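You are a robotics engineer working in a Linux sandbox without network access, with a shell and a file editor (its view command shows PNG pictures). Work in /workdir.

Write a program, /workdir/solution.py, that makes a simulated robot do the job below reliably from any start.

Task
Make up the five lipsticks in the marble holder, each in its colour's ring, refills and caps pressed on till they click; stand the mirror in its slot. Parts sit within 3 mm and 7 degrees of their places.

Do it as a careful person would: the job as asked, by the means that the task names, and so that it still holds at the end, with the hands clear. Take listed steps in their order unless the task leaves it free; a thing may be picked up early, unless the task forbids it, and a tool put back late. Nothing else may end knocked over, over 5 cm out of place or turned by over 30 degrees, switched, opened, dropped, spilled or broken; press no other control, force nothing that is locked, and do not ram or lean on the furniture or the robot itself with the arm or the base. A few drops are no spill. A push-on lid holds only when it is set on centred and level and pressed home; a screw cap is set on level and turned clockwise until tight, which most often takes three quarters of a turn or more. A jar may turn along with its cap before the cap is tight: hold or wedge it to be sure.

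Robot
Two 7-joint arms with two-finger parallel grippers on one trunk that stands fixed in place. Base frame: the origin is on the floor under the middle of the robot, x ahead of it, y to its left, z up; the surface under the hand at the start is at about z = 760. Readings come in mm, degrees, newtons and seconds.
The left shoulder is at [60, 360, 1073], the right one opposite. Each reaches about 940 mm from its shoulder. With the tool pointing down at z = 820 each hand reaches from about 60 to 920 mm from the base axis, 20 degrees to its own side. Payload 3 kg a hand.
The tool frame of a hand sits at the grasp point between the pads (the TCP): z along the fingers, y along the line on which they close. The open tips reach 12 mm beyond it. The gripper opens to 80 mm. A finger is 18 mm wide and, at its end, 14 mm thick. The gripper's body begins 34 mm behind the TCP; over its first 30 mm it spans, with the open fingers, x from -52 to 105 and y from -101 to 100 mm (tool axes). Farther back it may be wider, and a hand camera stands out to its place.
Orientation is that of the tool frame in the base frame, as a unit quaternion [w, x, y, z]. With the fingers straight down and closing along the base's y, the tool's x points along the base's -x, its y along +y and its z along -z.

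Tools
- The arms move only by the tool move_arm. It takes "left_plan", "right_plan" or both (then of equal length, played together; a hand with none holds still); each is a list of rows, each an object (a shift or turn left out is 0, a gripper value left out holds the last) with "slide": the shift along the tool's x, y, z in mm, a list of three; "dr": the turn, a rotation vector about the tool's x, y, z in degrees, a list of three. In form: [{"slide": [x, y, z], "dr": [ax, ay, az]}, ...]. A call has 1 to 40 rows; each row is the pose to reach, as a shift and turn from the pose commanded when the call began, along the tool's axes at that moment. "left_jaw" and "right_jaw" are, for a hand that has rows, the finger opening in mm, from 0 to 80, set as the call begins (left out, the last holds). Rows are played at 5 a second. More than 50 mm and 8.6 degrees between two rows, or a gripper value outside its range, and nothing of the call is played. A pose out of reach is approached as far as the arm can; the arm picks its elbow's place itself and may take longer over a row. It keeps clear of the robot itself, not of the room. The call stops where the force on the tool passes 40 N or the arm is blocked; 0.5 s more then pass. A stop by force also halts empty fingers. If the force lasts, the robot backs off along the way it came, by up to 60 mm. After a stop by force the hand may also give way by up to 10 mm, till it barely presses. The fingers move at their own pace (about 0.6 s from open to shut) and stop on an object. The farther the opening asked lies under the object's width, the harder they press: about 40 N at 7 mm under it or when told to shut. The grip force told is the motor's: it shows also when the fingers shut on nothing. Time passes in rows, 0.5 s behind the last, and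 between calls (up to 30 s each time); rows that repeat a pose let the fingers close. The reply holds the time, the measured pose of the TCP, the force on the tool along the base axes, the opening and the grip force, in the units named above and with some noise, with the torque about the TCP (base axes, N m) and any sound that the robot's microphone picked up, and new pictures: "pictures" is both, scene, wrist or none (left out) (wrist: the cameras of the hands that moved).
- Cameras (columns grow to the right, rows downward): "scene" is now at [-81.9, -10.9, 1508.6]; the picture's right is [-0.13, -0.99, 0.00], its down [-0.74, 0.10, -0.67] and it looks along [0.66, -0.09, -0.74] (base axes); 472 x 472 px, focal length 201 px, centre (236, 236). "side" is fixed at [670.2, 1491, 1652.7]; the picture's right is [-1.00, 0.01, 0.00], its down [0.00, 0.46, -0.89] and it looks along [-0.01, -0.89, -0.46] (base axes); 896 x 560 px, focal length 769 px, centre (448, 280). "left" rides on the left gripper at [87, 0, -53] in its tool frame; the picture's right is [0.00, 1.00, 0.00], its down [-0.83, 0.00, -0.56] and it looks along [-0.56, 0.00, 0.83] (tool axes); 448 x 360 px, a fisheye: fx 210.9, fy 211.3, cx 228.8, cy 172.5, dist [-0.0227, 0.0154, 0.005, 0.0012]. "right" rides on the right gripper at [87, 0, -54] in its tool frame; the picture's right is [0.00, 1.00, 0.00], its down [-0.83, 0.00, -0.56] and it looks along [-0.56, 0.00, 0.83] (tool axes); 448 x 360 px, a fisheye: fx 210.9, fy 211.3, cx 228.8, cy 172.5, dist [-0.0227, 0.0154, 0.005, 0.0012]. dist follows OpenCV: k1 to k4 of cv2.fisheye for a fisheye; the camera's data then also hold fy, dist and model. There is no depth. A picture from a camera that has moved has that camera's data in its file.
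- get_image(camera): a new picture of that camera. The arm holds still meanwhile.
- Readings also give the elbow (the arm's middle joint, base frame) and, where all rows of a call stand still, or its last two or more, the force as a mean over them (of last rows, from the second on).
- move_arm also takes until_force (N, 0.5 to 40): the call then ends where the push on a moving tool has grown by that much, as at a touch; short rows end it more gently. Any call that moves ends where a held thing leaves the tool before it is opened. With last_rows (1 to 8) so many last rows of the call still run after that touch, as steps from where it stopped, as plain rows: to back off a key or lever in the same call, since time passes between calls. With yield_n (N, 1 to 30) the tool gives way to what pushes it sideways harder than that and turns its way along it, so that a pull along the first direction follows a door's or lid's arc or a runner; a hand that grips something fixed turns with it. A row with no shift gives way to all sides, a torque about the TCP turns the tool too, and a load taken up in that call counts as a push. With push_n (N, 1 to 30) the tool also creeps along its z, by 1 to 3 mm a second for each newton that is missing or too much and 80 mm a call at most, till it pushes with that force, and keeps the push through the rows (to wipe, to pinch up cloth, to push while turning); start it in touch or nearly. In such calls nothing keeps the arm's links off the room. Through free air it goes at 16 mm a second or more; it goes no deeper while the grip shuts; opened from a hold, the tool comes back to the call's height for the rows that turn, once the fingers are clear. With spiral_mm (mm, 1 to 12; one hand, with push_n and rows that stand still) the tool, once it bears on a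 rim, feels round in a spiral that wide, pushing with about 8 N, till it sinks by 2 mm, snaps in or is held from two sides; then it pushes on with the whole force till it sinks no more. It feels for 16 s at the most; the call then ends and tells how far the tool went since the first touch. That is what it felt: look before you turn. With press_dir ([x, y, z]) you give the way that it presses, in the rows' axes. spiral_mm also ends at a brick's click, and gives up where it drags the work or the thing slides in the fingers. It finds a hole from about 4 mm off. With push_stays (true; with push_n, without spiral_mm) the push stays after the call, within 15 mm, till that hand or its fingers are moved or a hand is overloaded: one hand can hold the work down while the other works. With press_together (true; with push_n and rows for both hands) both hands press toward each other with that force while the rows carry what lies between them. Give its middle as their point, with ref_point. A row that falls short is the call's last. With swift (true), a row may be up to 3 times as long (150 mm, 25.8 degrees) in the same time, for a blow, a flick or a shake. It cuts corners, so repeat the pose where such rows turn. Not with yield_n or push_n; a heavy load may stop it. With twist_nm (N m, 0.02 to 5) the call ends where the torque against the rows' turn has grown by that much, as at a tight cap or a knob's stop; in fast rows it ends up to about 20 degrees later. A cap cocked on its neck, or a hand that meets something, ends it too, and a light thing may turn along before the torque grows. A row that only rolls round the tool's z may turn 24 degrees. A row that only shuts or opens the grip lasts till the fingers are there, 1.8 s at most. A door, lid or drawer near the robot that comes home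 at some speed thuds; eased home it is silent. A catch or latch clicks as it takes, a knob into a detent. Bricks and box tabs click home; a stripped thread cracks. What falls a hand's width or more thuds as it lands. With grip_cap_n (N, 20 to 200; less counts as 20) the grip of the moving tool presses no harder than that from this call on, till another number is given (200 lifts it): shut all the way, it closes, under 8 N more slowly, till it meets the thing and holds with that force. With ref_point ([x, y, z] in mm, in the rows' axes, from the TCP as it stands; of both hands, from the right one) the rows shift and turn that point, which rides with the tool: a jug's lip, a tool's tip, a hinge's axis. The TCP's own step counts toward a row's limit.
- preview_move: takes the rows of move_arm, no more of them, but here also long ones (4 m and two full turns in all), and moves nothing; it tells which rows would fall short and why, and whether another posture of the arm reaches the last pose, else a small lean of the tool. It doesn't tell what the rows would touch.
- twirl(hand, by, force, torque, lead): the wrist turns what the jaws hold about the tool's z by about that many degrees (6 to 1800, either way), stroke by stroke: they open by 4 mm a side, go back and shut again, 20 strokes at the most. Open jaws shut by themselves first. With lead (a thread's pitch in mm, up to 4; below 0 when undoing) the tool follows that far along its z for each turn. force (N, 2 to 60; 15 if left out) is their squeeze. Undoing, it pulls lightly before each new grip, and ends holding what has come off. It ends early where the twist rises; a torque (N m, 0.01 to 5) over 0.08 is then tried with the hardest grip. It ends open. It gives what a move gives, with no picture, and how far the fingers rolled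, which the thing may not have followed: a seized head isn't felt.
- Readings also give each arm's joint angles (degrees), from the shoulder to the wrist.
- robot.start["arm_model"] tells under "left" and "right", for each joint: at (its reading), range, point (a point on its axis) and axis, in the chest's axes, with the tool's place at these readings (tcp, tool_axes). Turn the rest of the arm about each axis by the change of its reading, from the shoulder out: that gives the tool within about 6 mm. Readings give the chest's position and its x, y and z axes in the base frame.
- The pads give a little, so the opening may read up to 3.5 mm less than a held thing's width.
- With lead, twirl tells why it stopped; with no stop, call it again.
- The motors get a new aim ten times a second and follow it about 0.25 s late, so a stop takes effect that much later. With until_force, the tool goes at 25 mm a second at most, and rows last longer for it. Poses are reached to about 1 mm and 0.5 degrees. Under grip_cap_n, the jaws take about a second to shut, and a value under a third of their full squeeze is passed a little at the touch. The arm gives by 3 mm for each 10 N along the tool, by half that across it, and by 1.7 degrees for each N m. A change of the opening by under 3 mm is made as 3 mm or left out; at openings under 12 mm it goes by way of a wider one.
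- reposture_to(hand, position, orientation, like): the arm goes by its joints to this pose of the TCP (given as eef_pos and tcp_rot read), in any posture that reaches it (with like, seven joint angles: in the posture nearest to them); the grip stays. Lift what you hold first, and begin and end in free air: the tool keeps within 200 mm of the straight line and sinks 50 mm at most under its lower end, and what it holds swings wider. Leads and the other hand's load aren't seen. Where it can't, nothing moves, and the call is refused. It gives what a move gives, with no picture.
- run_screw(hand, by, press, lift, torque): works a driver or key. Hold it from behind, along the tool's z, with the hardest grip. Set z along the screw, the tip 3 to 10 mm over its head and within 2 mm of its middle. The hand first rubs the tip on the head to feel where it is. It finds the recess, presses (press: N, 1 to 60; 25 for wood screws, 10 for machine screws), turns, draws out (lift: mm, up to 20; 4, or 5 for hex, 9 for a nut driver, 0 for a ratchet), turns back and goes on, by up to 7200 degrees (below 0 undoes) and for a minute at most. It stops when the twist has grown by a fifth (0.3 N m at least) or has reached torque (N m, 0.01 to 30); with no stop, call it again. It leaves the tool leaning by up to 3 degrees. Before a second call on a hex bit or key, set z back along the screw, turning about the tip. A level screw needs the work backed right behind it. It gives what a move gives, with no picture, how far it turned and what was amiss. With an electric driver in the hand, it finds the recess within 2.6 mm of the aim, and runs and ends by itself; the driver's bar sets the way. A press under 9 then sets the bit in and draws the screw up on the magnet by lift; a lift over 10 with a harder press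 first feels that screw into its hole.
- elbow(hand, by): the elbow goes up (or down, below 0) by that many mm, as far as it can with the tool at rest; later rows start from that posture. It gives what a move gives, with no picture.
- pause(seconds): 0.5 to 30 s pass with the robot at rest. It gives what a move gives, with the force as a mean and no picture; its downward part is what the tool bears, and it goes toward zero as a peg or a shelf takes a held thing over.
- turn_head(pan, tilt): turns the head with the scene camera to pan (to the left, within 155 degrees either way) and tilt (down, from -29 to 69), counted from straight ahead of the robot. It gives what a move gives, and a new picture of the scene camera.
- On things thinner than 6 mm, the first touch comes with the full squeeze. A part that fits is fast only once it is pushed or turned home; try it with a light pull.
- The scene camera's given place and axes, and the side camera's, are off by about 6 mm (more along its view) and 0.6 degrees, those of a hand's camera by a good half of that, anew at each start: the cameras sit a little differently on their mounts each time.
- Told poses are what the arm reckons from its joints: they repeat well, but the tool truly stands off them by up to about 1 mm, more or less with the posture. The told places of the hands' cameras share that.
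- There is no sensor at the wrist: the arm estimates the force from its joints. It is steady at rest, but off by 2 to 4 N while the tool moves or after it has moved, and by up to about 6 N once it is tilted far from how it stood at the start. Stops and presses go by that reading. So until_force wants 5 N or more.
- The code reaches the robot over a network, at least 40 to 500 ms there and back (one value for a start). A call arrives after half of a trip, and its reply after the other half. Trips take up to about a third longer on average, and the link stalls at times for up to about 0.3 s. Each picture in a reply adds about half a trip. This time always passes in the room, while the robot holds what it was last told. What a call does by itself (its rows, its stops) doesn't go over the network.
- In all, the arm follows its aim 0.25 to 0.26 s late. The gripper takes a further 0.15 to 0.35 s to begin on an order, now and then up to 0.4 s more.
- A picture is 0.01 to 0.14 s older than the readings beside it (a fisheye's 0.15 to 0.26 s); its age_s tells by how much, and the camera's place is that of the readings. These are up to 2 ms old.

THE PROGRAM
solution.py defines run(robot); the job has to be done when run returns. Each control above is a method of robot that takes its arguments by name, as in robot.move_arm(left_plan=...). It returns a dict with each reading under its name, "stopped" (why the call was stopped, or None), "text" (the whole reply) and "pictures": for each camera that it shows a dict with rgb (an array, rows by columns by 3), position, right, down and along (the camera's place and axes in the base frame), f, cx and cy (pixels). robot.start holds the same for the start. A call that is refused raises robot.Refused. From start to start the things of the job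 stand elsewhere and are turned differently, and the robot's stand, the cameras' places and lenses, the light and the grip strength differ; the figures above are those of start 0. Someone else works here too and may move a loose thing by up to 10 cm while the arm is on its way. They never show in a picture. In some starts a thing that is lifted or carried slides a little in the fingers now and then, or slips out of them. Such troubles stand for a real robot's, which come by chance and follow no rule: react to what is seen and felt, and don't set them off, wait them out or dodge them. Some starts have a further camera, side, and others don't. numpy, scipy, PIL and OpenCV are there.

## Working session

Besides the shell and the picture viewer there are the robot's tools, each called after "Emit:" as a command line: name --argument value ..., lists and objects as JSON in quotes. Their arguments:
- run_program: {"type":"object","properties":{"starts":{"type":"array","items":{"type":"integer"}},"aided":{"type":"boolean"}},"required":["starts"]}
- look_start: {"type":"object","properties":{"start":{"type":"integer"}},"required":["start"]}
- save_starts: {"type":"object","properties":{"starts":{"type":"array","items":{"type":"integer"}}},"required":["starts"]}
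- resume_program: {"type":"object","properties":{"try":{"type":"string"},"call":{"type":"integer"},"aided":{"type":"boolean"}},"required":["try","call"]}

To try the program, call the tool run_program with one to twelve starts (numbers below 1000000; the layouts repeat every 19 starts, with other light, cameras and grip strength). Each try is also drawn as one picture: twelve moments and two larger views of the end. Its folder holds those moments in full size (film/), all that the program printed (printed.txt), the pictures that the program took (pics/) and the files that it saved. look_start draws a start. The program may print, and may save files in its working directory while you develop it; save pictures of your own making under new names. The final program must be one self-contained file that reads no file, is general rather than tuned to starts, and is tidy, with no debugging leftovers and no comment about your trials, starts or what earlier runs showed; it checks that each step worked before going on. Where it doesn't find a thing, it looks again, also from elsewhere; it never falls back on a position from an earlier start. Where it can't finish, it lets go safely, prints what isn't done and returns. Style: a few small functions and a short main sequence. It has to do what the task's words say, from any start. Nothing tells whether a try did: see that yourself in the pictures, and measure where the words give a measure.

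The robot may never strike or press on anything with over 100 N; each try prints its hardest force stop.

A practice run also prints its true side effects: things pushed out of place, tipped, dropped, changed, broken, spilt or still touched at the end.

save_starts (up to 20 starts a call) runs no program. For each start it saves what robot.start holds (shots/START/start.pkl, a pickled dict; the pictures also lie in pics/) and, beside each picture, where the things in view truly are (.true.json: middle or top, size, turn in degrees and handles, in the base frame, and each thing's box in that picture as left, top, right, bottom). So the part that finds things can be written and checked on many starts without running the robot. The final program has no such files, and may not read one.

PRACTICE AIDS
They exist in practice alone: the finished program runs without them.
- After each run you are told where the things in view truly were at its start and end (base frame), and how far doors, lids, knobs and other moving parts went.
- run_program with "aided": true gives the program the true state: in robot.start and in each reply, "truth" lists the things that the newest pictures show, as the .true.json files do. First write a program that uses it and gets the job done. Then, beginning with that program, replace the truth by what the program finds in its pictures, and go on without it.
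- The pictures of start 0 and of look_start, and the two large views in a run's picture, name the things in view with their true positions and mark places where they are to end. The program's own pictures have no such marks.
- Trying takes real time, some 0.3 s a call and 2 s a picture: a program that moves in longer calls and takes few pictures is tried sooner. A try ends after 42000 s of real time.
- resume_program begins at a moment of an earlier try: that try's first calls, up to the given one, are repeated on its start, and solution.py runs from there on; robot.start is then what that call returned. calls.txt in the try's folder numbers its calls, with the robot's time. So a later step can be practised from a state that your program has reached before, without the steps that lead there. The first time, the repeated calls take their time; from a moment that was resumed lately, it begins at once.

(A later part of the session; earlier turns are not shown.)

View /workdir/v/a.png

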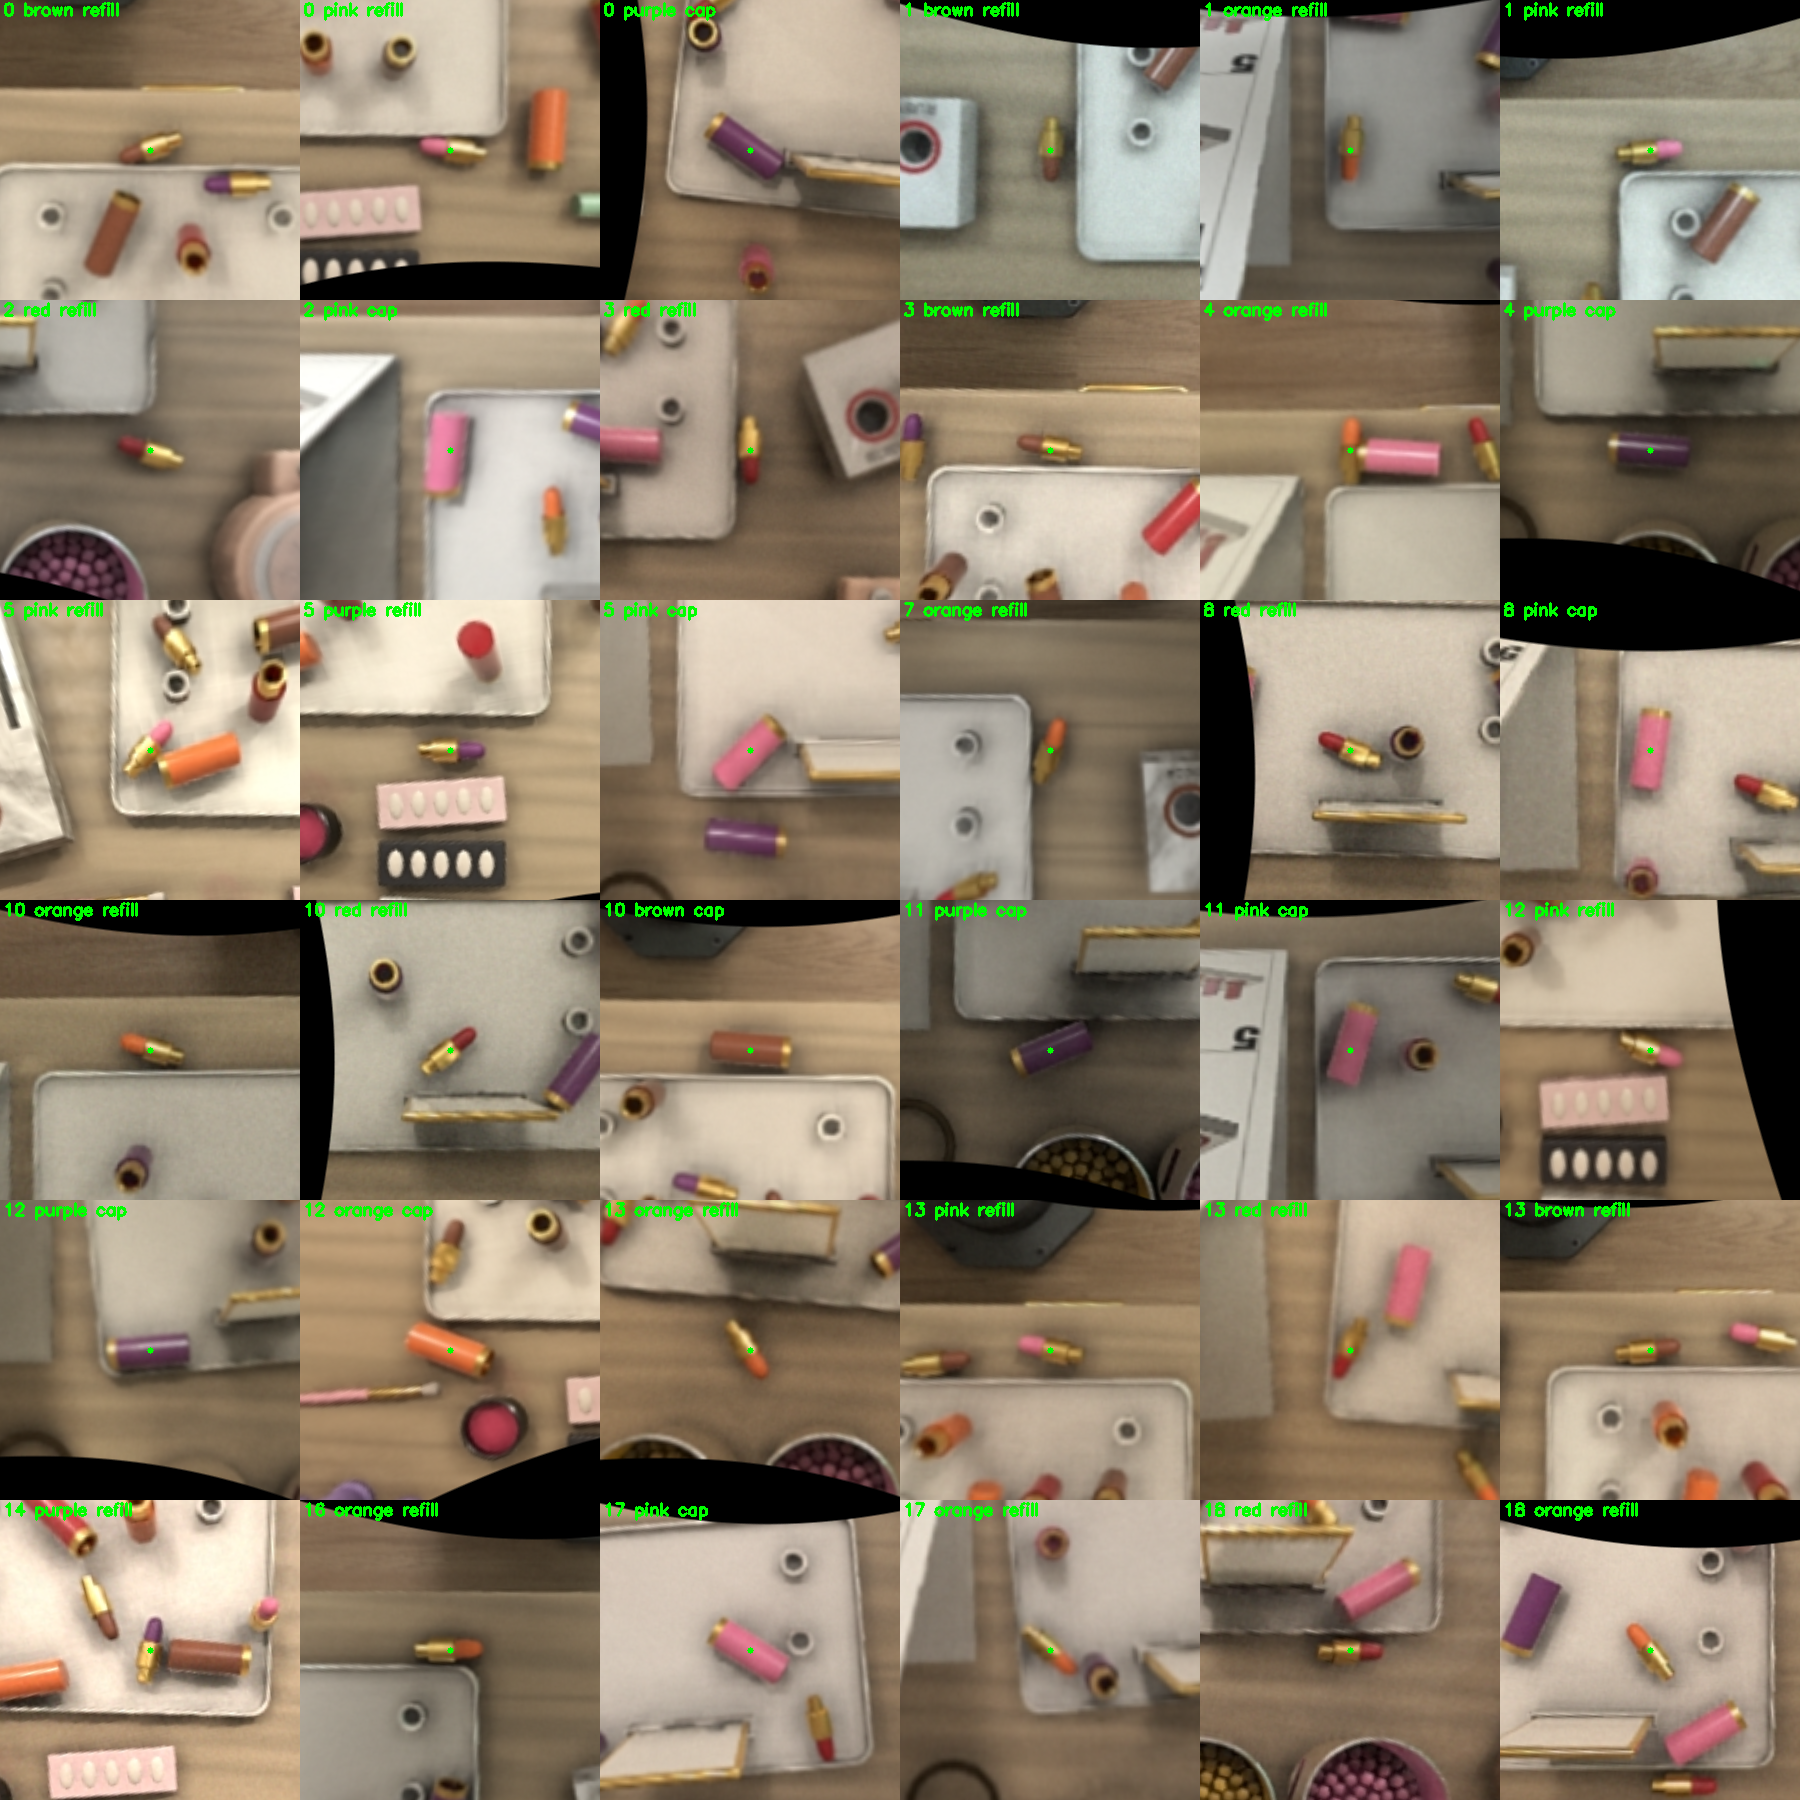

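```bash
cd /workdir && ls && wc -l src/*.py && cat run.sh dev_tail.py tmp_main.py && cat src/a_base.py src/b_view.py src/c_holder.py
```

```text
__pycache__
build.sh
col.py
collect.py
data
dev_tail.py
geo.py
harness.py
lib0.py
mos.py
pics
run.sh
runs
sheet.py
shots
sol.py
solution.py
src
start0
t_cal.py
t_dump.py
t_hard.py
t_hull.py
t_map.py
t_parts.py
t_plan.py
t_scene.py
t_show.py
t_stands.py
t_stats.py
t_tray.py
t_x.py
tmp_main.py
truth.py
v
   93 src/a_base.py
  107 src/b_view.py
   69 src/c_holder.py
  324 src/d_things.py
  116 src/e_scene.py
   79 src/f_arm.py
  115 src/g_plan.py
  903 total
#!/bin/sh
cd /workdir && cat src/*.py > sol.py && printf '\n\ndef dbg(*a): pass\nSTATE = {}\n' >> sol.py && cat src/*.py ${1:-/dev/null} dev_tail.py > solution.py && python3 -c "import sol"


# ---- development only
import pickle as _pickle, time as _time, traceback as _tb
np.set_printoptions(suppress=True, linewidth=200)
_LOG = open('log.txt', 'w')
def dbg(*a):
    print(*[np.round(x, 2) if isinstance(x, (np.ndarray, float, np.floating)) else x for x in a], file=_LOG, flush=True)
class _Spy:
    def __init__(s, robot): s._r = robot; s.start = robot.start; s.Refused = robot.Refused; s.n = 0; s.pics = []
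    def __getattr__(s, name):
        def call(**k):
            r = getattr(s._r, name)(**k); s.n += 1
            extra = [l for l in r['text'].split('\n') if l and not l.startswith(('left_', 'right_', 'chest', 'head', 'clock', 'left joints', 'right joints', 'pictures', 'stops so'))]
            o = {a: v for a, v in k.items() if 'plan' not in a and a != 'pictures'}
            line = [f'  #{s.n}', name if name != 'move_arm' else '', f"t{r.get('clock')}"]
            for side in ('left', 'right'):
                if (side + '_plan' in k or k.get('hand') == side) and side + '_eef_pos' in r:
                    line += [side[0], len(k.get(side + '_plan', [])), r[side + '_eef_pos'], 'F', r[side + '_contact_force'], 'w', r[side + '_opening'], r[side + '_finger_force'], 'q', np.round(r[side + '_joint angles']).astype(int)]
            for side, p in (r.get('pictures') or {}).items():
                s.pics.append(dict(p, side=side, call=s.n, opening=r.get(side + '_opening'), tcp=r.get(side + '_eef_pos'), rot=r.get(side + '_tcp_rot'))); line.append(f'pic{len(s.pics)-1}')
            dbg(*line, o or '', *[e[:260] for e in extra])
            return r
        return call
_run = run
STATE = {}
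def run(robot):
    spy = _Spy(robot); t = _time.process_time()
    try: _run(spy)
    except Exception:
        dbg(_tb.format_exc()); raise
    finally:
        dbg('cpu', _time.process_time() - t)
        _pickle.dump(dict(pics=spy.pics, state=STATE), open('dump.pkl', 'wb'))


SURVEY = [(-40, 150, 980, 0), (-40, 330, 1010, 0), (70, 430, 1070, 0), (70, 250, 980, 0),
          (20, 270, 1000, -90), (60, 330, 1010, -170), (60, 150, 980, -170)]
def run(robot):
    arms=[Arm(robot,s) for s in('left','right')]
    for a in arms: a.move(at_height(a.position,1080)); a.move([480,a.sign*330,1080],attitude(0))
    holder=None
    for a in arms:
        if holder is None:
            holder,q=search_holder([a.look([540,0,1040])]); dbg(holder,q)
        c=at_height(holder,0)
        V=[a.look(c+UP*z,attitude(a.sign*y)) for z,y in((990,0),(890,30),(890,-50),(890,-130))]
        holder,m=calibrate(a.eye,V,holder); a.eye.white=marble_white(V[1:],holder)
        V=[View(v.picture,a.eye,80) for v in V]; holder,m=calibrate(a.eye,V,holder); dbg(holder,m,a.eye.mount)
        STATE[a.side]=(a.eye.mount,a.eye.white,holder)
        a.move(c+UP*980)
        for x,y,z,yaw in SURVEY[::-1]:
            a.look(c+[x,a.sign*y,z],attitude(a.sign*yaw))
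        a.move(c+[-40,a.sign*330,1080])
"""Make up five lipsticks in the marble holder and stand the mirror in its slot.

Everything is found with the two wrist cameras, which are first calibrated on the
holder's rings. Standing parts go straight to the holder. A lying part is lifted by
its lower end and passed to the other hand, which takes it along its axis.
Lengths are in mm, angles in degrees, forces in N; a part's axis points from its
lower to its upper end.
"""
import itertools
from dataclasses import dataclass, replace

import cv2
import numpy as np
from scipy import ndimage
from scipy.optimize import least_squares, linear_sum_assignment
from scipy.spatial.transform import Rotation

UP = np.array([0.0, 0.0, 1.0])
TABLE, TRAY_FLOOR, TRAY_RIM, HOLE_FLOOR, HOLDER_TOP = 760.0, 765.0, 771.5, 768.0, 786.0

# In the order of the rings, with log(R/G) and log(B/G) of each paint.
COLOURS = {"red": (0.85, 0.03), "pink": (0.53, 0.2), "orange": (0.56, -0.38),
           "purple": (0.44, 0.42), "brown": (0.33, -0.16)}
WOOD = (0.11, -0.165)
# Each kind of part as a stack of cylinders: from, to, radius, is gold.
PROFILES = {"case": [(0, 30, 11, False), (30, 41, 8.25, True)],
            "refill": [(0, 9, 5.25, True), (9, 28, 8.2, True), (28, 43, 6, False), (43, 46, 4, False)],
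            "cap": [(0, 5, 11, True), (5, 54, 11, False)]}
SEATS = {"case": HOLE_FLOOR, "refill": 799.0, "cap": 798.0}  # the height of each part's lower end when it is home
CELL = 2.0
RING_PITCH, RING_ROW, SLOT_ROW = 44.0, -10.0, 30.5


# ---------------------------------------------------------------- geometry

def unit(v):
    v = np.asarray(v, float)
    return v / (np.linalg.norm(v, axis=-1, keepdims=True) + 1e-12)


def heading(angle):
    """The level unit vector at this angle from the base's x."""
    a = np.radians(angle)
    return np.stack([np.cos(a), np.sin(a), np.zeros_like(a)], -1)


def bearing(v):
    return np.degrees(np.arctan2(v[1], v[0]))


def turn(vector):
    return Rotation.from_rotvec(vector, degrees=True).as_matrix()


def at_height(point, z):
    return np.array([point[0], point[1], z], float)


def at_level(points, z):
    return points * [1, 1, 0] + z * UP


def ramp(x, low, high):
    return np.clip((x - low) / (high - low), 0, 1)


def beyond(a, b):
    """The distance to a solid's corner, from the distances beyond its two faces (below nil: inside it)."""
    return np.hypot(np.maximum(a, 0), np.maximum(b, 0)) + np.minimum(np.maximum(a, b), 0)


def grid(*ranges):
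    return np.stack(np.meshgrid(*ranges, indexing="ij"), -1)


def place(pose, local):
    """Points of a level thing's own frame in the base frame; pose is x, y, angle (or rows of them)."""
    pose, local = np.asarray(pose, float)[..., None, :], np.asarray(local, float)
    along, across = heading(pose[..., 2]), heading(pose[..., 2] + 90)
    return pose * [1, 1, 0] + local[..., :1] * along + local[..., 1:2] * across + local[..., 2:] * UP


def refine(score, start, spread, rounds=10, count=40):
    """Climb score, which rates rows of parameters, by the cross-entropy method."""
    rng = np.random.default_rng(0)
    best, shape = np.array(start, float), np.diag(np.asarray(spread, float))
    for _ in range(rounds):
        draws = rng.standard_normal((count // 2, len(best)))
        draws = np.vstack([draws, -draws])
        elite = draws[np.argsort(-score(best + draws @ shape))[:count // 5]]
        best = best + elite.mean(0) @ shape
        shape = np.linalg.cholesky(0.25 * np.eye(len(best)) + 0.6 * elite.T @ elite / len(elite)).T @ shape
    return best, float(score(best[None])[0])


# ---------------------------------------------------------------- pictures

MIDDLE = np.s_[40:220:3, 110:340:3]


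class Eye:
    """What is learnt about one wrist camera: how it sits on its mount and how it sees white."""

    def __init__(self):
        self.mount = np.zeros(6)
        self.white = None
        self.rays = None

    def pixel_rays(self, picture):
        if self.rays is None:
            rows, columns = np.indices(picture["rgb"].shape[:2])
            x, y = (columns - picture["cx"]) / picture["f"], (rows - picture["cy"]) / picture["fy"]
            angle = radius = np.hypot(x, y) + 1e-9
            for _ in range(8):
                angle = radius / fisheye_gain(angle, picture["dist"])
            self.rays = np.dstack([x * np.sin(angle) / radius, y * np.sin(angle) / radius, np.cos(angle)])
        return self.rays


def fisheye_gain(angle, k):
    a = angle * angle
    return 1 + a * (k[0] + a * (k[1] + a * (k[2] + a * k[3])))


class View:
    """One wrist picture: its camera, and maps from 0 to 1 of what each pixel looks like."""

    def __init__(self, picture, eye, opening):
        self.picture, self.eye, self.maps = picture, eye, {}
        self.aim(eye.mount)
        logs = np.log(cv2.GaussianBlur(picture["rgb"].astype(np.float32), (0, 0), 0.7) + 4)
        self.light = self.maps["light"] = logs.mean(2) - np.median(logs[MIDDLE])
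        self.chroma = logs[..., [0, 2]] - logs[..., [1]]
        self.white = np.median(self.chroma[MIDDLE], (0, 1)) - WOOD if eye.white is None else eye.white
        self.chroma -= self.white
        # Nil on marble, tray and wood alike, high on every paint and below nil on gold.
        self.tint = self.chroma[..., 0] + 0.6 * self.chroma[..., 1]
        self.tint -= np.median(self.tint[MIDDLE])
        self.valid = self.clear_of_hand(opening)
        self.free = self.valid.copy()

    def aim(self, mount):
        told = np.array([self.picture[k] for k in ("right", "down", "along")], float)
        self.origin = np.array(self.picture["position"], float) + mount[:3] @ told
        self.axes = turn(mount[3:]) @ told

    def clear_of_hand(self, opening):
        """The pixels that show neither the lens's rim nor the hand itself."""
        rays = self.eye.pixel_rays(self.picture)
        back, side, ahead = rays @ [0, 0.83, 0.56], abs(rays[..., 0]), rays @ [0, -0.56, 0.83]
        finger = (ahead < 0.9 * back) & (side * 78 > (opening / 2 - 4) * back) & (side * 78 < (opening / 2 + 34) * back)
        return ((rays[..., 2] > 0.48) & (ahead > 0.3 * back) & ~finger).astype(np.float32)

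    def project(self, points):
        q = (points - self.origin) @ self.axes.T
        radius = np.hypot(q[..., 0], q[..., 1]) + 1e-9
        angle = np.minimum(np.arctan2(radius, q[..., 2]), 1.5)
        scale = angle * fisheye_gain(angle, self.picture["dist"]) / radius
        return (self.picture["f"] * scale * q[..., 0] + self.picture["cx"],
                self.picture["fy"] * scale * q[..., 1] + self.picture["cy"])

    def sample(self, image, points):
        """The image's values where these points show; nil outside it."""
        x, y = (a.reshape(-1, a.shape[-1]).astype(np.float32) for a in self.project(points))
        return cv2.remap(image, x, y, cv2.INTER_LINEAR).reshape(points.shape[:-1] + image.shape[2:])

    def merit(self, points):
        """How much this view tells of things at these points; from straight above, upright walls look pale."""
        distance = np.linalg.norm(points - self.origin, axis=-1)
        slant = np.linalg.norm((points - self.origin)[..., :2], axis=-1) / distance
        return (200 / distance) ** 4 * (0.05 + ramp(slant, 0.25, 0.5))

    def looks(self, name):
        """The map for a paint's colour, for 'gold', 'grey' or 'light'."""
        if name not in self.maps:
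            yellow = WOOD[1] - self.chroma[..., 1]
            if name == "grey":
                found = ramp(yellow / WOOD[1], 0.2, 0.8) * ramp(abs(self.tint), 0.2, 0.1)
            elif name == "gold":
                found = ramp(yellow - 0.5 * self.tint, 0.04, 0.22) * ramp(self.tint, 0.2, 0.05)
            else:
                u, v = COLOURS[name]
                found = ramp(self.tint / (u + 0.6 * v), 0.12, 0.55) * ramp(abs(self.hue() - bearing((u, v))), 24, 13)
            self.maps[name] = cv2.morphologyEx(found.astype(np.float32), cv2.MORPH_CLOSE, np.ones((3, 3)))
        return self.maps[name]

    def blend(self, colour):
        """The map for what is neither this paint nor gold alone, but may be both, or a part's dark hollow."""
        if ("blend", colour) not in self.maps:
            hue = np.degrees(np.arctan2(self.chroma[..., 1], self.chroma[..., 0]))
            mixed = ramp(self.tint, 0.04, 0.12) * ramp(hue - bearing(COLOURS[colour]), 12, 2) * ramp(hue, -80, -65)
            self.maps["blend", colour] = np.maximum(mixed, ramp(-self.light, 0.7, 1.1))
        return self.maps["blend", colour]

    def hue(self):
        """The hue of the paint at or beside each pixel."""
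        if "hue" not in self.maps:
            mean = cv2.GaussianBlur(self.chroma * np.maximum(self.tint, 0)[..., None] ** 3, (0, 0), 1.5)
            self.maps["hue"] = np.degrees(np.arctan2(mean[..., 1], mean[..., 0]))
        return self.maps["hue"]


# ---------------------------------------------------------------- the holder

RINGS = np.array([[(i - 2) * RING_PITCH, RING_ROW, HOLDER_TOP] for i in range(5)])
CIRCLE = heading(np.arange(0, 360, 10.0))


def ring_score(view, colour, centres):
    """How well a ring of this colour shows around each of these centres, up to 1."""
    def circle(image, radius):
        return view.sample(image, centres[..., None, :] + radius * CIRCLE)
    paint = view.looks(colour) * view.valid
    return (circle(paint, 16.8) - circle(paint, 19.2)).mean(-1) / 2 + \
        (circle(paint, 15.7) - circle(paint, 21.5)).mean(-1) / 2


def search_holder(views):
    """The holder's pose anywhere in front of the robot, and how well its rings show there."""
    cells = grid(np.arange(280, 860, 2.0), np.arange(-340, 300, 2.0), [HOLDER_TOP])[:, :, 0]
    radius = np.linalg.norm(grid(*[np.arange(-24, 25, 2.0)] * 2), axis=-1)
    ring, around = abs(radius - 15.7) < 2.5, abs(radius - 22) < 2
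    kernel = ring / ring.sum() - around / around.sum()
    maps = [np.max([cv2.filter2D(v.sample(v.looks(colour) * v.valid, cells), -1, kernel) for v in views], 0)
            for colour in COLOURS]
    best = (-1, None)
    for angle in range(0, 360, 2):
        shifts = np.round(place([0, 0, angle], RINGS)[:, :2] / 2).astype(int)
        total = sum(np.roll(np.minimum(m, 0.6), -shift, (0, 1)) for m, shift in zip(maps, shifts)) / 3
        cell = np.unravel_index(total.argmax(), total.shape)
        best = max(best, (total[cell], [*cells[cell][:2], angle]), key=lambda b: b[0])
    return np.array(best[1]), best[0]


def sight_rings(view, holder, reach):
    """The rings that show in a view: their numbers and the points at which they seem to lie."""
    seen = {}
    for i, (colour, centre) in enumerate(zip(COLOURS, place(holder, RINGS))):
        if view.sample(view.valid, centre + 20 * CIRCLE).min() > 0.5:
            tries = centre + grid(*[np.arange(-reach, reach + 0.1, 1.5)] * 2, [0]).reshape(-1, 3)
            point, score = refine(lambda points: ring_score(view, colour, points * [1, 1, 0] + HOLDER_TOP * UP),
                                  tries[ring_score(view, colour, tries).argmax()], [0.8, 0.8, 1], 7, 30)
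            if score > 0.35:
                seen[i] = at_height(point, HOLDER_TOP)
    return seen


def marble_white(views, holder):
    marble = place(holder, grid(np.arange(-105, 106, 5.0), [14, 18, 22], [HOLDER_TOP]).reshape(-1, 3))
    return np.median(np.vstack([v.white + v.sample(v.chroma, marble)[v.sample(v.valid, marble) > 0.9]
                                for v in views]), 0)


def calibrate(eye, views, holder):
    """Fit the camera's mount to rings seen from several sides. Gives the holder's pose and the misfit."""
    sights = [(view, i, np.array(view.project(point))) for view in views
              for i, point in sight_rings(view, holder, 9).items()]
    if len(sights) < 10:
        return holder, np.inf

    def errors(x):
        for view in views:
            view.aim(x[:6])
        rings = place(x[6:], RINGS)
        return np.concatenate([view.project(rings[i]) - pixel for view, i, pixel in sights]
                              + [x[:6] / [15, 15, 15, 2, 2, 2]])
    fit = least_squares(errors, [*eye.mount, *holder], loss="soft_l1", f_scale=0.4)
    eye.mount = fit.x[:6]
    return fit.x[6:], np.sqrt(np.mean(errors(fit.x) ** 2))
```

```bash
cd /workdir && cat src/d_things.py
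```

```text
# ---------------------------------------------------------------- trays and mirror

TRAY_HALF, TRAY_CORNER = np.array([90.0, 124.0]), 15.0
MIRROR_HALF, MIRROR_HEIGHT, STAND_TOP = 40.0, 85.0, 774.0


def depth_in(pose, points, half=TRAY_HALF, corner=TRAY_CORNER):
    """How far these points lie inside a rounded oblong, by default a tray's outline (below nil: outside)."""
    offset = points - at_height(pose, 0)
    x, y = (abs(offset @ heading(pose[2] + 90 * i)) - half[i] + corner for i in (0, 1))
    return corner - beyond(x, y)


def fit_tray(views, tray, spread):
    """Fit a tray's outline, grey within and wood without. Gives its pose and a score up to 1."""
    rim = [(sx * TRAY_HALF[0], y, sx, 0) for sx in (-1, 1) for y in np.arange(-105, 106, 7)] + \
          [(x, sy * TRAY_HALF[1], 0, sy) for sy in (-1, 1) for x in np.arange(-70, 71, 7)]
    rim = np.array(rim, float)
    spots, outward = np.c_[rim[:, :2], np.zeros(len(rim))], np.c_[rim[:, 2:], np.zeros(len(rim))]

    def score(poses, gap):
        total = weights = 0
        for view in views:
            sight = view.origin - place(tray, spots)
            wall_shows = np.sum(sight * place([0, 0, tray[2]], outward), 1) > 0
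            edge = spots + np.where(wall_shows, TABLE, TRAY_RIM)[:, None] * UP
            weight = view.sample(view.valid, place(tray, edge)) * (200 / np.linalg.norm(sight, axis=1)) ** 4
            inner, outer = (view.sample(view.looks("grey"), place(poses, edge + k * gap * outward)) for k in (-1, 1))
            total, weights = total + (inner - outer) @ weight, weights + weight.sum()
        return total / (weights + 1e-6)
    for gap in (max(spread, 2), 1.2):
        tray, _ = refine(lambda poses: score(poses, gap), tray, [gap, gap, gap / 2], 7, 30)
    return tray, score(tray[None], 3)[0]


def mosaic(views, name, cells):
    """The mean of a map over the views that show each cell, the better views counting more."""
    total = weights = 0
    for view in views:
        weight = view.sample(view.free, cells) * view.merit(cells)
        total, weights = total + weight * view.sample(view.looks(name), cells), weights + weight
    return (total / (weights + 0.02)).astype(np.float32)


def best_matches(image, cells, kernel, angles, count):
    """The poses at which a turned kernel matches an image best, no two of them close together."""
    matches = np.array([cv2.filter2D(image, -1, kernel(a), borderType=cv2.BORDER_CONSTANT) for a in angles])
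    best = matches.max(0)
    peaks = np.argwhere(best == ndimage.maximum_filter(best, 9))
    peaks = peaks[np.argsort(-best[tuple(peaks.T)])[:count]]
    return [np.array([*cells[i, j, :2], angles[matches[:, i, j].argmax()]]) for i, j in peaks]


def search_tray(views, cells):
    def kernel(angle):
        depth = depth_in([0, 0, angle], grid(*[np.arange(-160, 161, CELL)] * 2, [0])[:, :, 0])
        inner, outer = (depth > 0) & (depth < 12), (depth < 0) & (depth > -12)
        return inner / inner.sum() - outer / outer.sum()
    guesses = best_matches(mosaic(views, "grey", at_level(cells, TRAY_FLOOR)), cells, kernel, range(-90, 90, 4), 3)
    return max((fit_tray(views, pose, 4) for pose in guesses), key=lambda fit: fit[1])


def search_stands(views, tray):
    """The small empty rings that are fixed on a tray, in its own frame."""
    local = grid(np.arange(-76, 77, 1.0), np.arange(-110, 111, 1.0), [STAND_TOP])[:, :, 0]
    radius = np.linalg.norm(grid(*[np.arange(-9, 10)] * 2), axis=-1)
    ring, hole = abs(radius - 7.2) < 1, radius < 4
    cells = place(tray, local)
    match = cv2.filter2D(mosaic(views, "light", cells), -1, ring / ring.sum() - hole / hole.sum())
    match *= ndimage.uniform_filter(mosaic(views, "grey", cells), 15)
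    return local[(match == ndimage.maximum_filter(match, 21)) & (match > 0.35)]


def mirror_edges(foot):
    """Points along the mirror's top and sides, and for each the way out of the mirror."""
    top = [(x, 0, foot + MIRROR_HEIGHT, 0, 0, 1) for x in np.arange(-38, 39, 4)]
    sides = [(k * MIRROR_HALF, 0, foot + z, k, 0, 0) for k in (-1, 1) for z in np.arange(24, 84, 5)]
    return np.hsplit(np.array(top + sides, float), 2)


def mirror_score(views, poses, foot, gap):
    """How well the gold frame shows for these poses, up to 1."""
    edges, outward = mirror_edges(foot)
    ends = np.array([[k * 37, 0, foot + MIRROR_HEIGHT] for k in (-1, 1) for _ in range(5)], float)
    edges, outward = np.vstack([edges, ends]), np.vstack([outward, np.tile(UP, (10, 1))])
    spots, total, weights = place(poses, edges - outward * 0.7), 0, 0
    tangent = place(poses * [0, 0, 1], np.cross(outward, [0, 1, 0]))
    tangent[:, -10:] = place(poses * [0, 0, 1], np.tile([0, 1, 0], (10, 1)))
    for view in views:
        sight = spots - view.origin
        across = unit(np.cross(sight, tangent))
        weight = view.sample(view.valid, spots) * (200 / np.linalg.norm(sight.mean((0, 1)))) ** 2
        on, left, right = (view.sample(view.looks("gold"), spots + k * across) for k in (0, -gap, gap))
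        near = sum(view.sample(view.looks("gold"), spots + k * across) for k in (-1.5, 1.5))
        total, weights = total + (weight * (on + near - 1.5 * (left + right)) / 3).sum(-1), weights + weight.sum(-1)
    return total / (weights + 5)


def fit_mirror(views, mirror, foot=TRAY_FLOOR):
    return refine(lambda poses: mirror_score(views, poses, foot, 5), mirror, [1.5, 1.5, 1.5], 9, 30)


def search_mirror(views, cells):
    """The standing mirror, found by its top edge."""
    def kernel(angle):
        window = grid(*[np.arange(-48, 49, CELL)] * 2, [0])[:, :, 0]
        along, across = abs(window @ heading(angle)), abs(window @ heading(angle + 90))
        edge, beside = (along < MIRROR_HALF) & (across < 2.5), (along < MIRROR_HALF + 7) & (across < 9)
        return edge / edge.sum() - beside / beside.sum()
    gold = mosaic(views, "gold", at_level(cells, TRAY_FLOOR + MIRROR_HEIGHT))
    return max((fit_mirror(views, pose) for pose in best_matches(gold, cells, kernel, range(0, 180, 5), 4)),
               key=lambda fit: fit[1])


def hide(view, corners):
    """Leave out the pixels within the outline of these points."""
    if (corners - view.origin).dot(view.axes[2]).min() > 0:
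        hull = cv2.convexHull(np.round(np.stack(view.project(corners), -1)).astype(np.int32))
        cv2.fillConvexPoly(view.free, hull, 0)


def mirror_outline(mirror, foot):
    edges, outward = mirror_edges(foot)
    rim = np.vstack([edges + 1.5 * outward, [[-41.5, 0, foot], [41.5, 0, foot]]])
    return place(mirror, np.vstack([rim + [0, 3.5, 0], rim - [0, 3.5, 0]]))


# ---------------------------------------------------------------- lipstick parts

@dataclass(eq=False)
class Part:
    kind: str
    colour: str
    centre: np.ndarray
    axis: np.ndarray
    gain: float = 0.0
    quality: float = 0.0
    chroma: np.ndarray = None

    def __str__(self):
        return f"{self.colour} {self.kind}"

    @property
    def length(self):
        return PROFILES[self.kind][-1][1]

    @property
    def radius(self):
        return max(piece[2] for piece in PROFILES[self.kind])

    def point(self, s):
        """The point of the axis that lies s above the lower end."""
        return self.centre + np.multiply.outer(np.asarray(s, float) - self.length / 2, self.axis)

    def gap(self, points):
        """The distance of these points from the part."""
        offset = points - self.point(0)
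        along = offset @ self.axis
        side = np.sqrt(np.maximum((offset * offset).sum(-1) - along * along, 0))
        return np.min([beyond(side - radius, abs(along - (low + high) / 2) - (high - low) / 2)
                       for low, high, radius, _ in PROFILES[self.kind]], 0)


def half_height(kind, rise):
    """How far a part reaches below its centre when its axis has this upward share."""
    length, level = PROFILES[kind][-1][1], np.sqrt(np.maximum(1 - rise ** 2, 0))
    return np.max([(length / 2 - s) * rise + radius * level
                   for low, high, radius, _ in PROFILES[kind] for s in (low, high)], 0)


def floor_at(trays, points):
    return TABLE + (TRAY_FLOOR - TABLE) * np.any([depth_in(tray, points) > 0 for tray in trays], 0)


class Patch:
    """The pixels around a point in the best views, on which guesses at a part are rated."""

    def __init__(self, views, colour, centre, step, reach=36, most=4):
        columns = []
        views = [v for v in views if v.sample(v.free, centre + 14 * CIRCLE).mean() > 0.4]
        for view in sorted(views, key=lambda v: -v.merit(centre))[:most]:
            size = np.linalg.norm(view.origin - centre) / view.picture["f"]
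            stride, (x, y), half = max(1, round(step / size)), view.project(centre), 1.25 * reach / size
            box = np.s_[max(int(y - half), 0):int(y + half):stride, max(int(x - half), 0):int(x + half):stride]
            rays = view.eye.rays[box] @ view.axes
            keep = (np.linalg.norm(np.cross(rays, centre - view.origin), axis=-1) < reach) & (view.free[box] > 0)
            maps = [image[box][keep] for image in (view.chroma, view.looks(colour), view.looks("gold"), view.blend(colour))]
            same = [*(view.origin - centre), stride ** 2 * size / min(len(views), most)]
            columns.append(np.column_stack([rays[keep], np.tile(same, (keep.sum(), 1)), *maps]))
        data = np.vstack(columns or [np.zeros((0, 12))]).astype(np.float32)
        self.centre, self.blur = centre, np.float32(step)
        self.rays, self.origins, self.weight, self.chroma = data[:, :3], data[:, 3:6], data[:, 6], data[:, 7:9]
        self.paint, self.gold, blend = data[:, 9:].T
        self.worth = [self.weight * (2 * np.maximum(share, 0.6 * blend) - 0.9) for share in (self.paint, self.gold)]

    def cover(self, kind, centres, axes, grown=0):
        """For each guess and pixel, how much of the pixel shows the part's paint and how much its gold."""
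        rays, origins, length = self.rays, self.origins, PROFILES[kind][-1][1]
        axes = axes.astype(np.float32)
        base = (centres - self.centre - axes * length / 2).astype(np.float32)
        cos = axes @ rays.T
        sin = np.sqrt(1.000001 - np.minimum(cos * cos, 1))
        side = abs(np.cross(base, axes) @ rays.T - axes @ np.cross(rays, origins).T) / sin
        along = ((base @ rays.T - (origins * rays).sum(1)) * cos
                 - (base * axes).sum(1)[:, None] + axes @ origins.T) / sin
        inside = {False: -99, True: -99}
        for low, high, radius, is_gold in PROFILES[kind]:
            bulge = np.sqrt(np.maximum((radius + grown) ** 2 - side * side, 0)) * abs(cos)
            ends = bulge + ((high - low) / 2 + grown) * sin - abs(along - (high + low) / 2 * sin)
            inside[is_gold] = np.maximum(inside[is_gold], np.minimum(radius + grown - side, ends))
        paint, gold = (np.clip(0.5 + inside[k] / self.blur, 0, 1) for k in (False, True))
        both, gold_in_front = np.maximum(paint + gold - 1, 0), (cos > 0) == PROFILES[kind][0][3]
        return paint - both * gold_in_front, gold - both * ~gold_in_front

    def gain(self, kind, centres, axes):
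        """The area that looks as each guess would have it, less the area that doesn't."""
        paint, gold = self.cover(kind, centres, axes)
        return paint @ self.worth[0] + gold @ self.worth[1]

    def rated(self, part):
        """The part with its gain, and with a quality up to 1: paint and gold in place, and no paint around."""
        pose = part.kind, part.centre[None], part.axis[None]
        paint, gold = (share[0] * self.weight for share in self.cover(*pose))
        around = (sum(self.cover(*pose, 6)) - sum(self.cover(*pose, 3)))[0] * self.weight
        paint, gold, around = (share @ seen / (share.sum() + 10)
                               for share, seen in ((paint, self.paint), (gold, self.gold), (around, self.paint)))
        quality = np.sqrt(paint * max(gold, 0.3 * (part.kind == "cap"))) - around
        r= replace(part, gain=float(self.gain(*pose)[0]), quality=float(quality)); r.dbg=np.array([paint,gold,around]); return r

    def fit_resting(self, part, trays, spread, rounds=7):
        """Refine a guess that stands upright or lies flat."""
        def poses(rows):
            axes = heading(rows[:, 2]) if abs(part.axis[2]) < 0.7 else np.sign(part.axis[2]) * UP + 0 * rows
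            return rows * [1, 1, 0] + (floor + half_height(part.kind, axes[:, 2]))[:, None] * UP, axes
        floor = floor_at(trays, part.centre)
        row, _ = refine(lambda rows: self.gain(part.kind, *poses(rows)), [*part.centre[:2], bearing(part.axis)],
                        [spread, spread, 3 * spread], rounds, 24)
        centres, axes = poses(row[None])
        return self.rated(replace(part, centre=centres[0], axis=axes[0]))

    def fit_free(self, part, spread, rounds=10):
        """Refine a guess in all directions."""
        row, _ = refine(lambda rows: self.gain(part.kind, rows[:, :3], unit(rows[:, 3:])),
                        [*part.centre, *part.axis * 20], [spread] * 6, rounds, 36)
        return self.rated(replace(part, centre=row[:3], axis=unit(row[3:])))

    def fit(self, part, trays):
        """Refine a guess: upright or flat, unless it clearly leans on something."""
        resting = self.fit_resting(part, trays, 1.2)
        free = self.fit_free(resting, 2)
        low = free.centre[2] - half_height(free.kind, free.axis[2])
        leans = 0.2 < abs(free.axis[2]) < 0.97 and abs(low - 763) < 7 and free.gain > 1.2 * resting.gain
        part = free if leans else resting
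        return replace(part, chroma=self.paint_chroma(part))

    def guess(self, kind, colour, seed, trays):
        """The best rough pose, lying or standing, that puts the part's paint near the seed."""
        length = PROFILES[kind][-1][1]
        painted = np.array([piece[:2] for piece in PROFILES[kind] if not piece[3]])
        shifts = length / 2 - np.linspace(painted.min() + 7, painted.max() - 7, 3)
        level = np.repeat(heading(np.arange(0, 360, 20.0)), 3, 0)
        axes = np.vstack([level, np.repeat([UP, -UP if kind == "cap" else UP], 25, 0)])
        offsets = np.vstack([level * np.tile(shifts, 18)[:, None],
                             np.tile(grid(*[np.arange(-8, 9, 4)] * 2, [0]).reshape(-1, 3), (2, 1))])
        centres = at_height(seed, floor_at(trays, seed)) + offsets + half_height(kind, axes[:, 2])[:, None] * UP
        gains = self.gain(kind, centres, axes)
        return Part(kind, colour, centres[gains.argmax()], axes[gains.argmax()], gains.max())

    def paint_chroma(self, part):
        """The chroma of the reddest fifth of the part's paint, which mirrors its surroundings least."""
        paint = self.cover(part.kind, part.centre[None], part.axis[None], -1)[0][0] * self.paint > 0.5
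        chroma = self.chroma[paint] if paint.any() else np.zeros((1, 2))
        return np.median(chroma[chroma[:, 0] >= np.percentile(chroma[:, 0], 80)], 0)


def outline(part, margin=0.5):
    """Points on the rims of a part's cylinders, a set for each cylinder."""
    a = unit(np.cross(part.axis, [0.6, 0.48, 0.64]))
    circle = CIRCLE[::3, :1] * a + CIRCLE[::3, 1:2] * np.cross(part.axis, a)
    return [np.vstack([part.point(s) + (radius + margin) * circle for s in (low - margin, high + margin)])
            for low, high, radius, _ in PROFILES[part.kind]]


def hide_part(views, part, margin=0.5):
    for view, points in itertools.product(views, outline(part, margin)):
        hide(view, points)


def paint_seeds(views, colour, cells, wanted):
    """Where in the wanted cells the views agree on a blob of this paint."""
    for z in (773, 800):
        paint = ndimage.gaussian_filter(mosaic(views, colour, at_level(cells, z)), 5.5 / CELL)
        peaks = (paint == ndimage.maximum_filter(paint, 11)) & (paint > (0.15 if z == 773 else 0.27)) & wanted
        yield from at_level(cells, z)[peaks]


def detect(views, colour, seed, trays):
    """The part that best explains a blob of paint, or None."""
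    patch = Patch(views, colour, seed, 2.6, 46)
    guesses = [patch.guess(kind, colour, seed, trays) for kind in PROFILES]
    least = max(0.4 * max(g.gain for g in guesses), 25)
    part = max((patch.fit_resting(g, trays, 2.5, 6) for g in guesses if g.gain > least),
               key=lambda p: p.gain, default=None)
    return part if part and part.quality > 0.15 else None


def find_parts(views, cells, wanted, trays):
    """All parts in the wanted cells that the views still show, clearest first."""
    found = []
    for _ in range(3):
        guesses = [detect(views, colour, seed, trays) for colour in COLOURS
                   for seed in paint_seeds(views, colour, cells, wanted)]
        before = len(found)
        for guess in sorted(filter(None, guesses), key=lambda g: -g.gain * g.quality):
            if Patch(views, guess.colour, guess.centre, 2.6).rated(guess).gain > 0.6 * guess.gain:
                part = Patch(views, guess.colour, guess.centre, 1.5, most=5).fit(guess, trays)
                if part.quality > 0.25:
                    found.append(part)
                    hide_part(views, part)
        if len(found) == before:
            break
    return found
```

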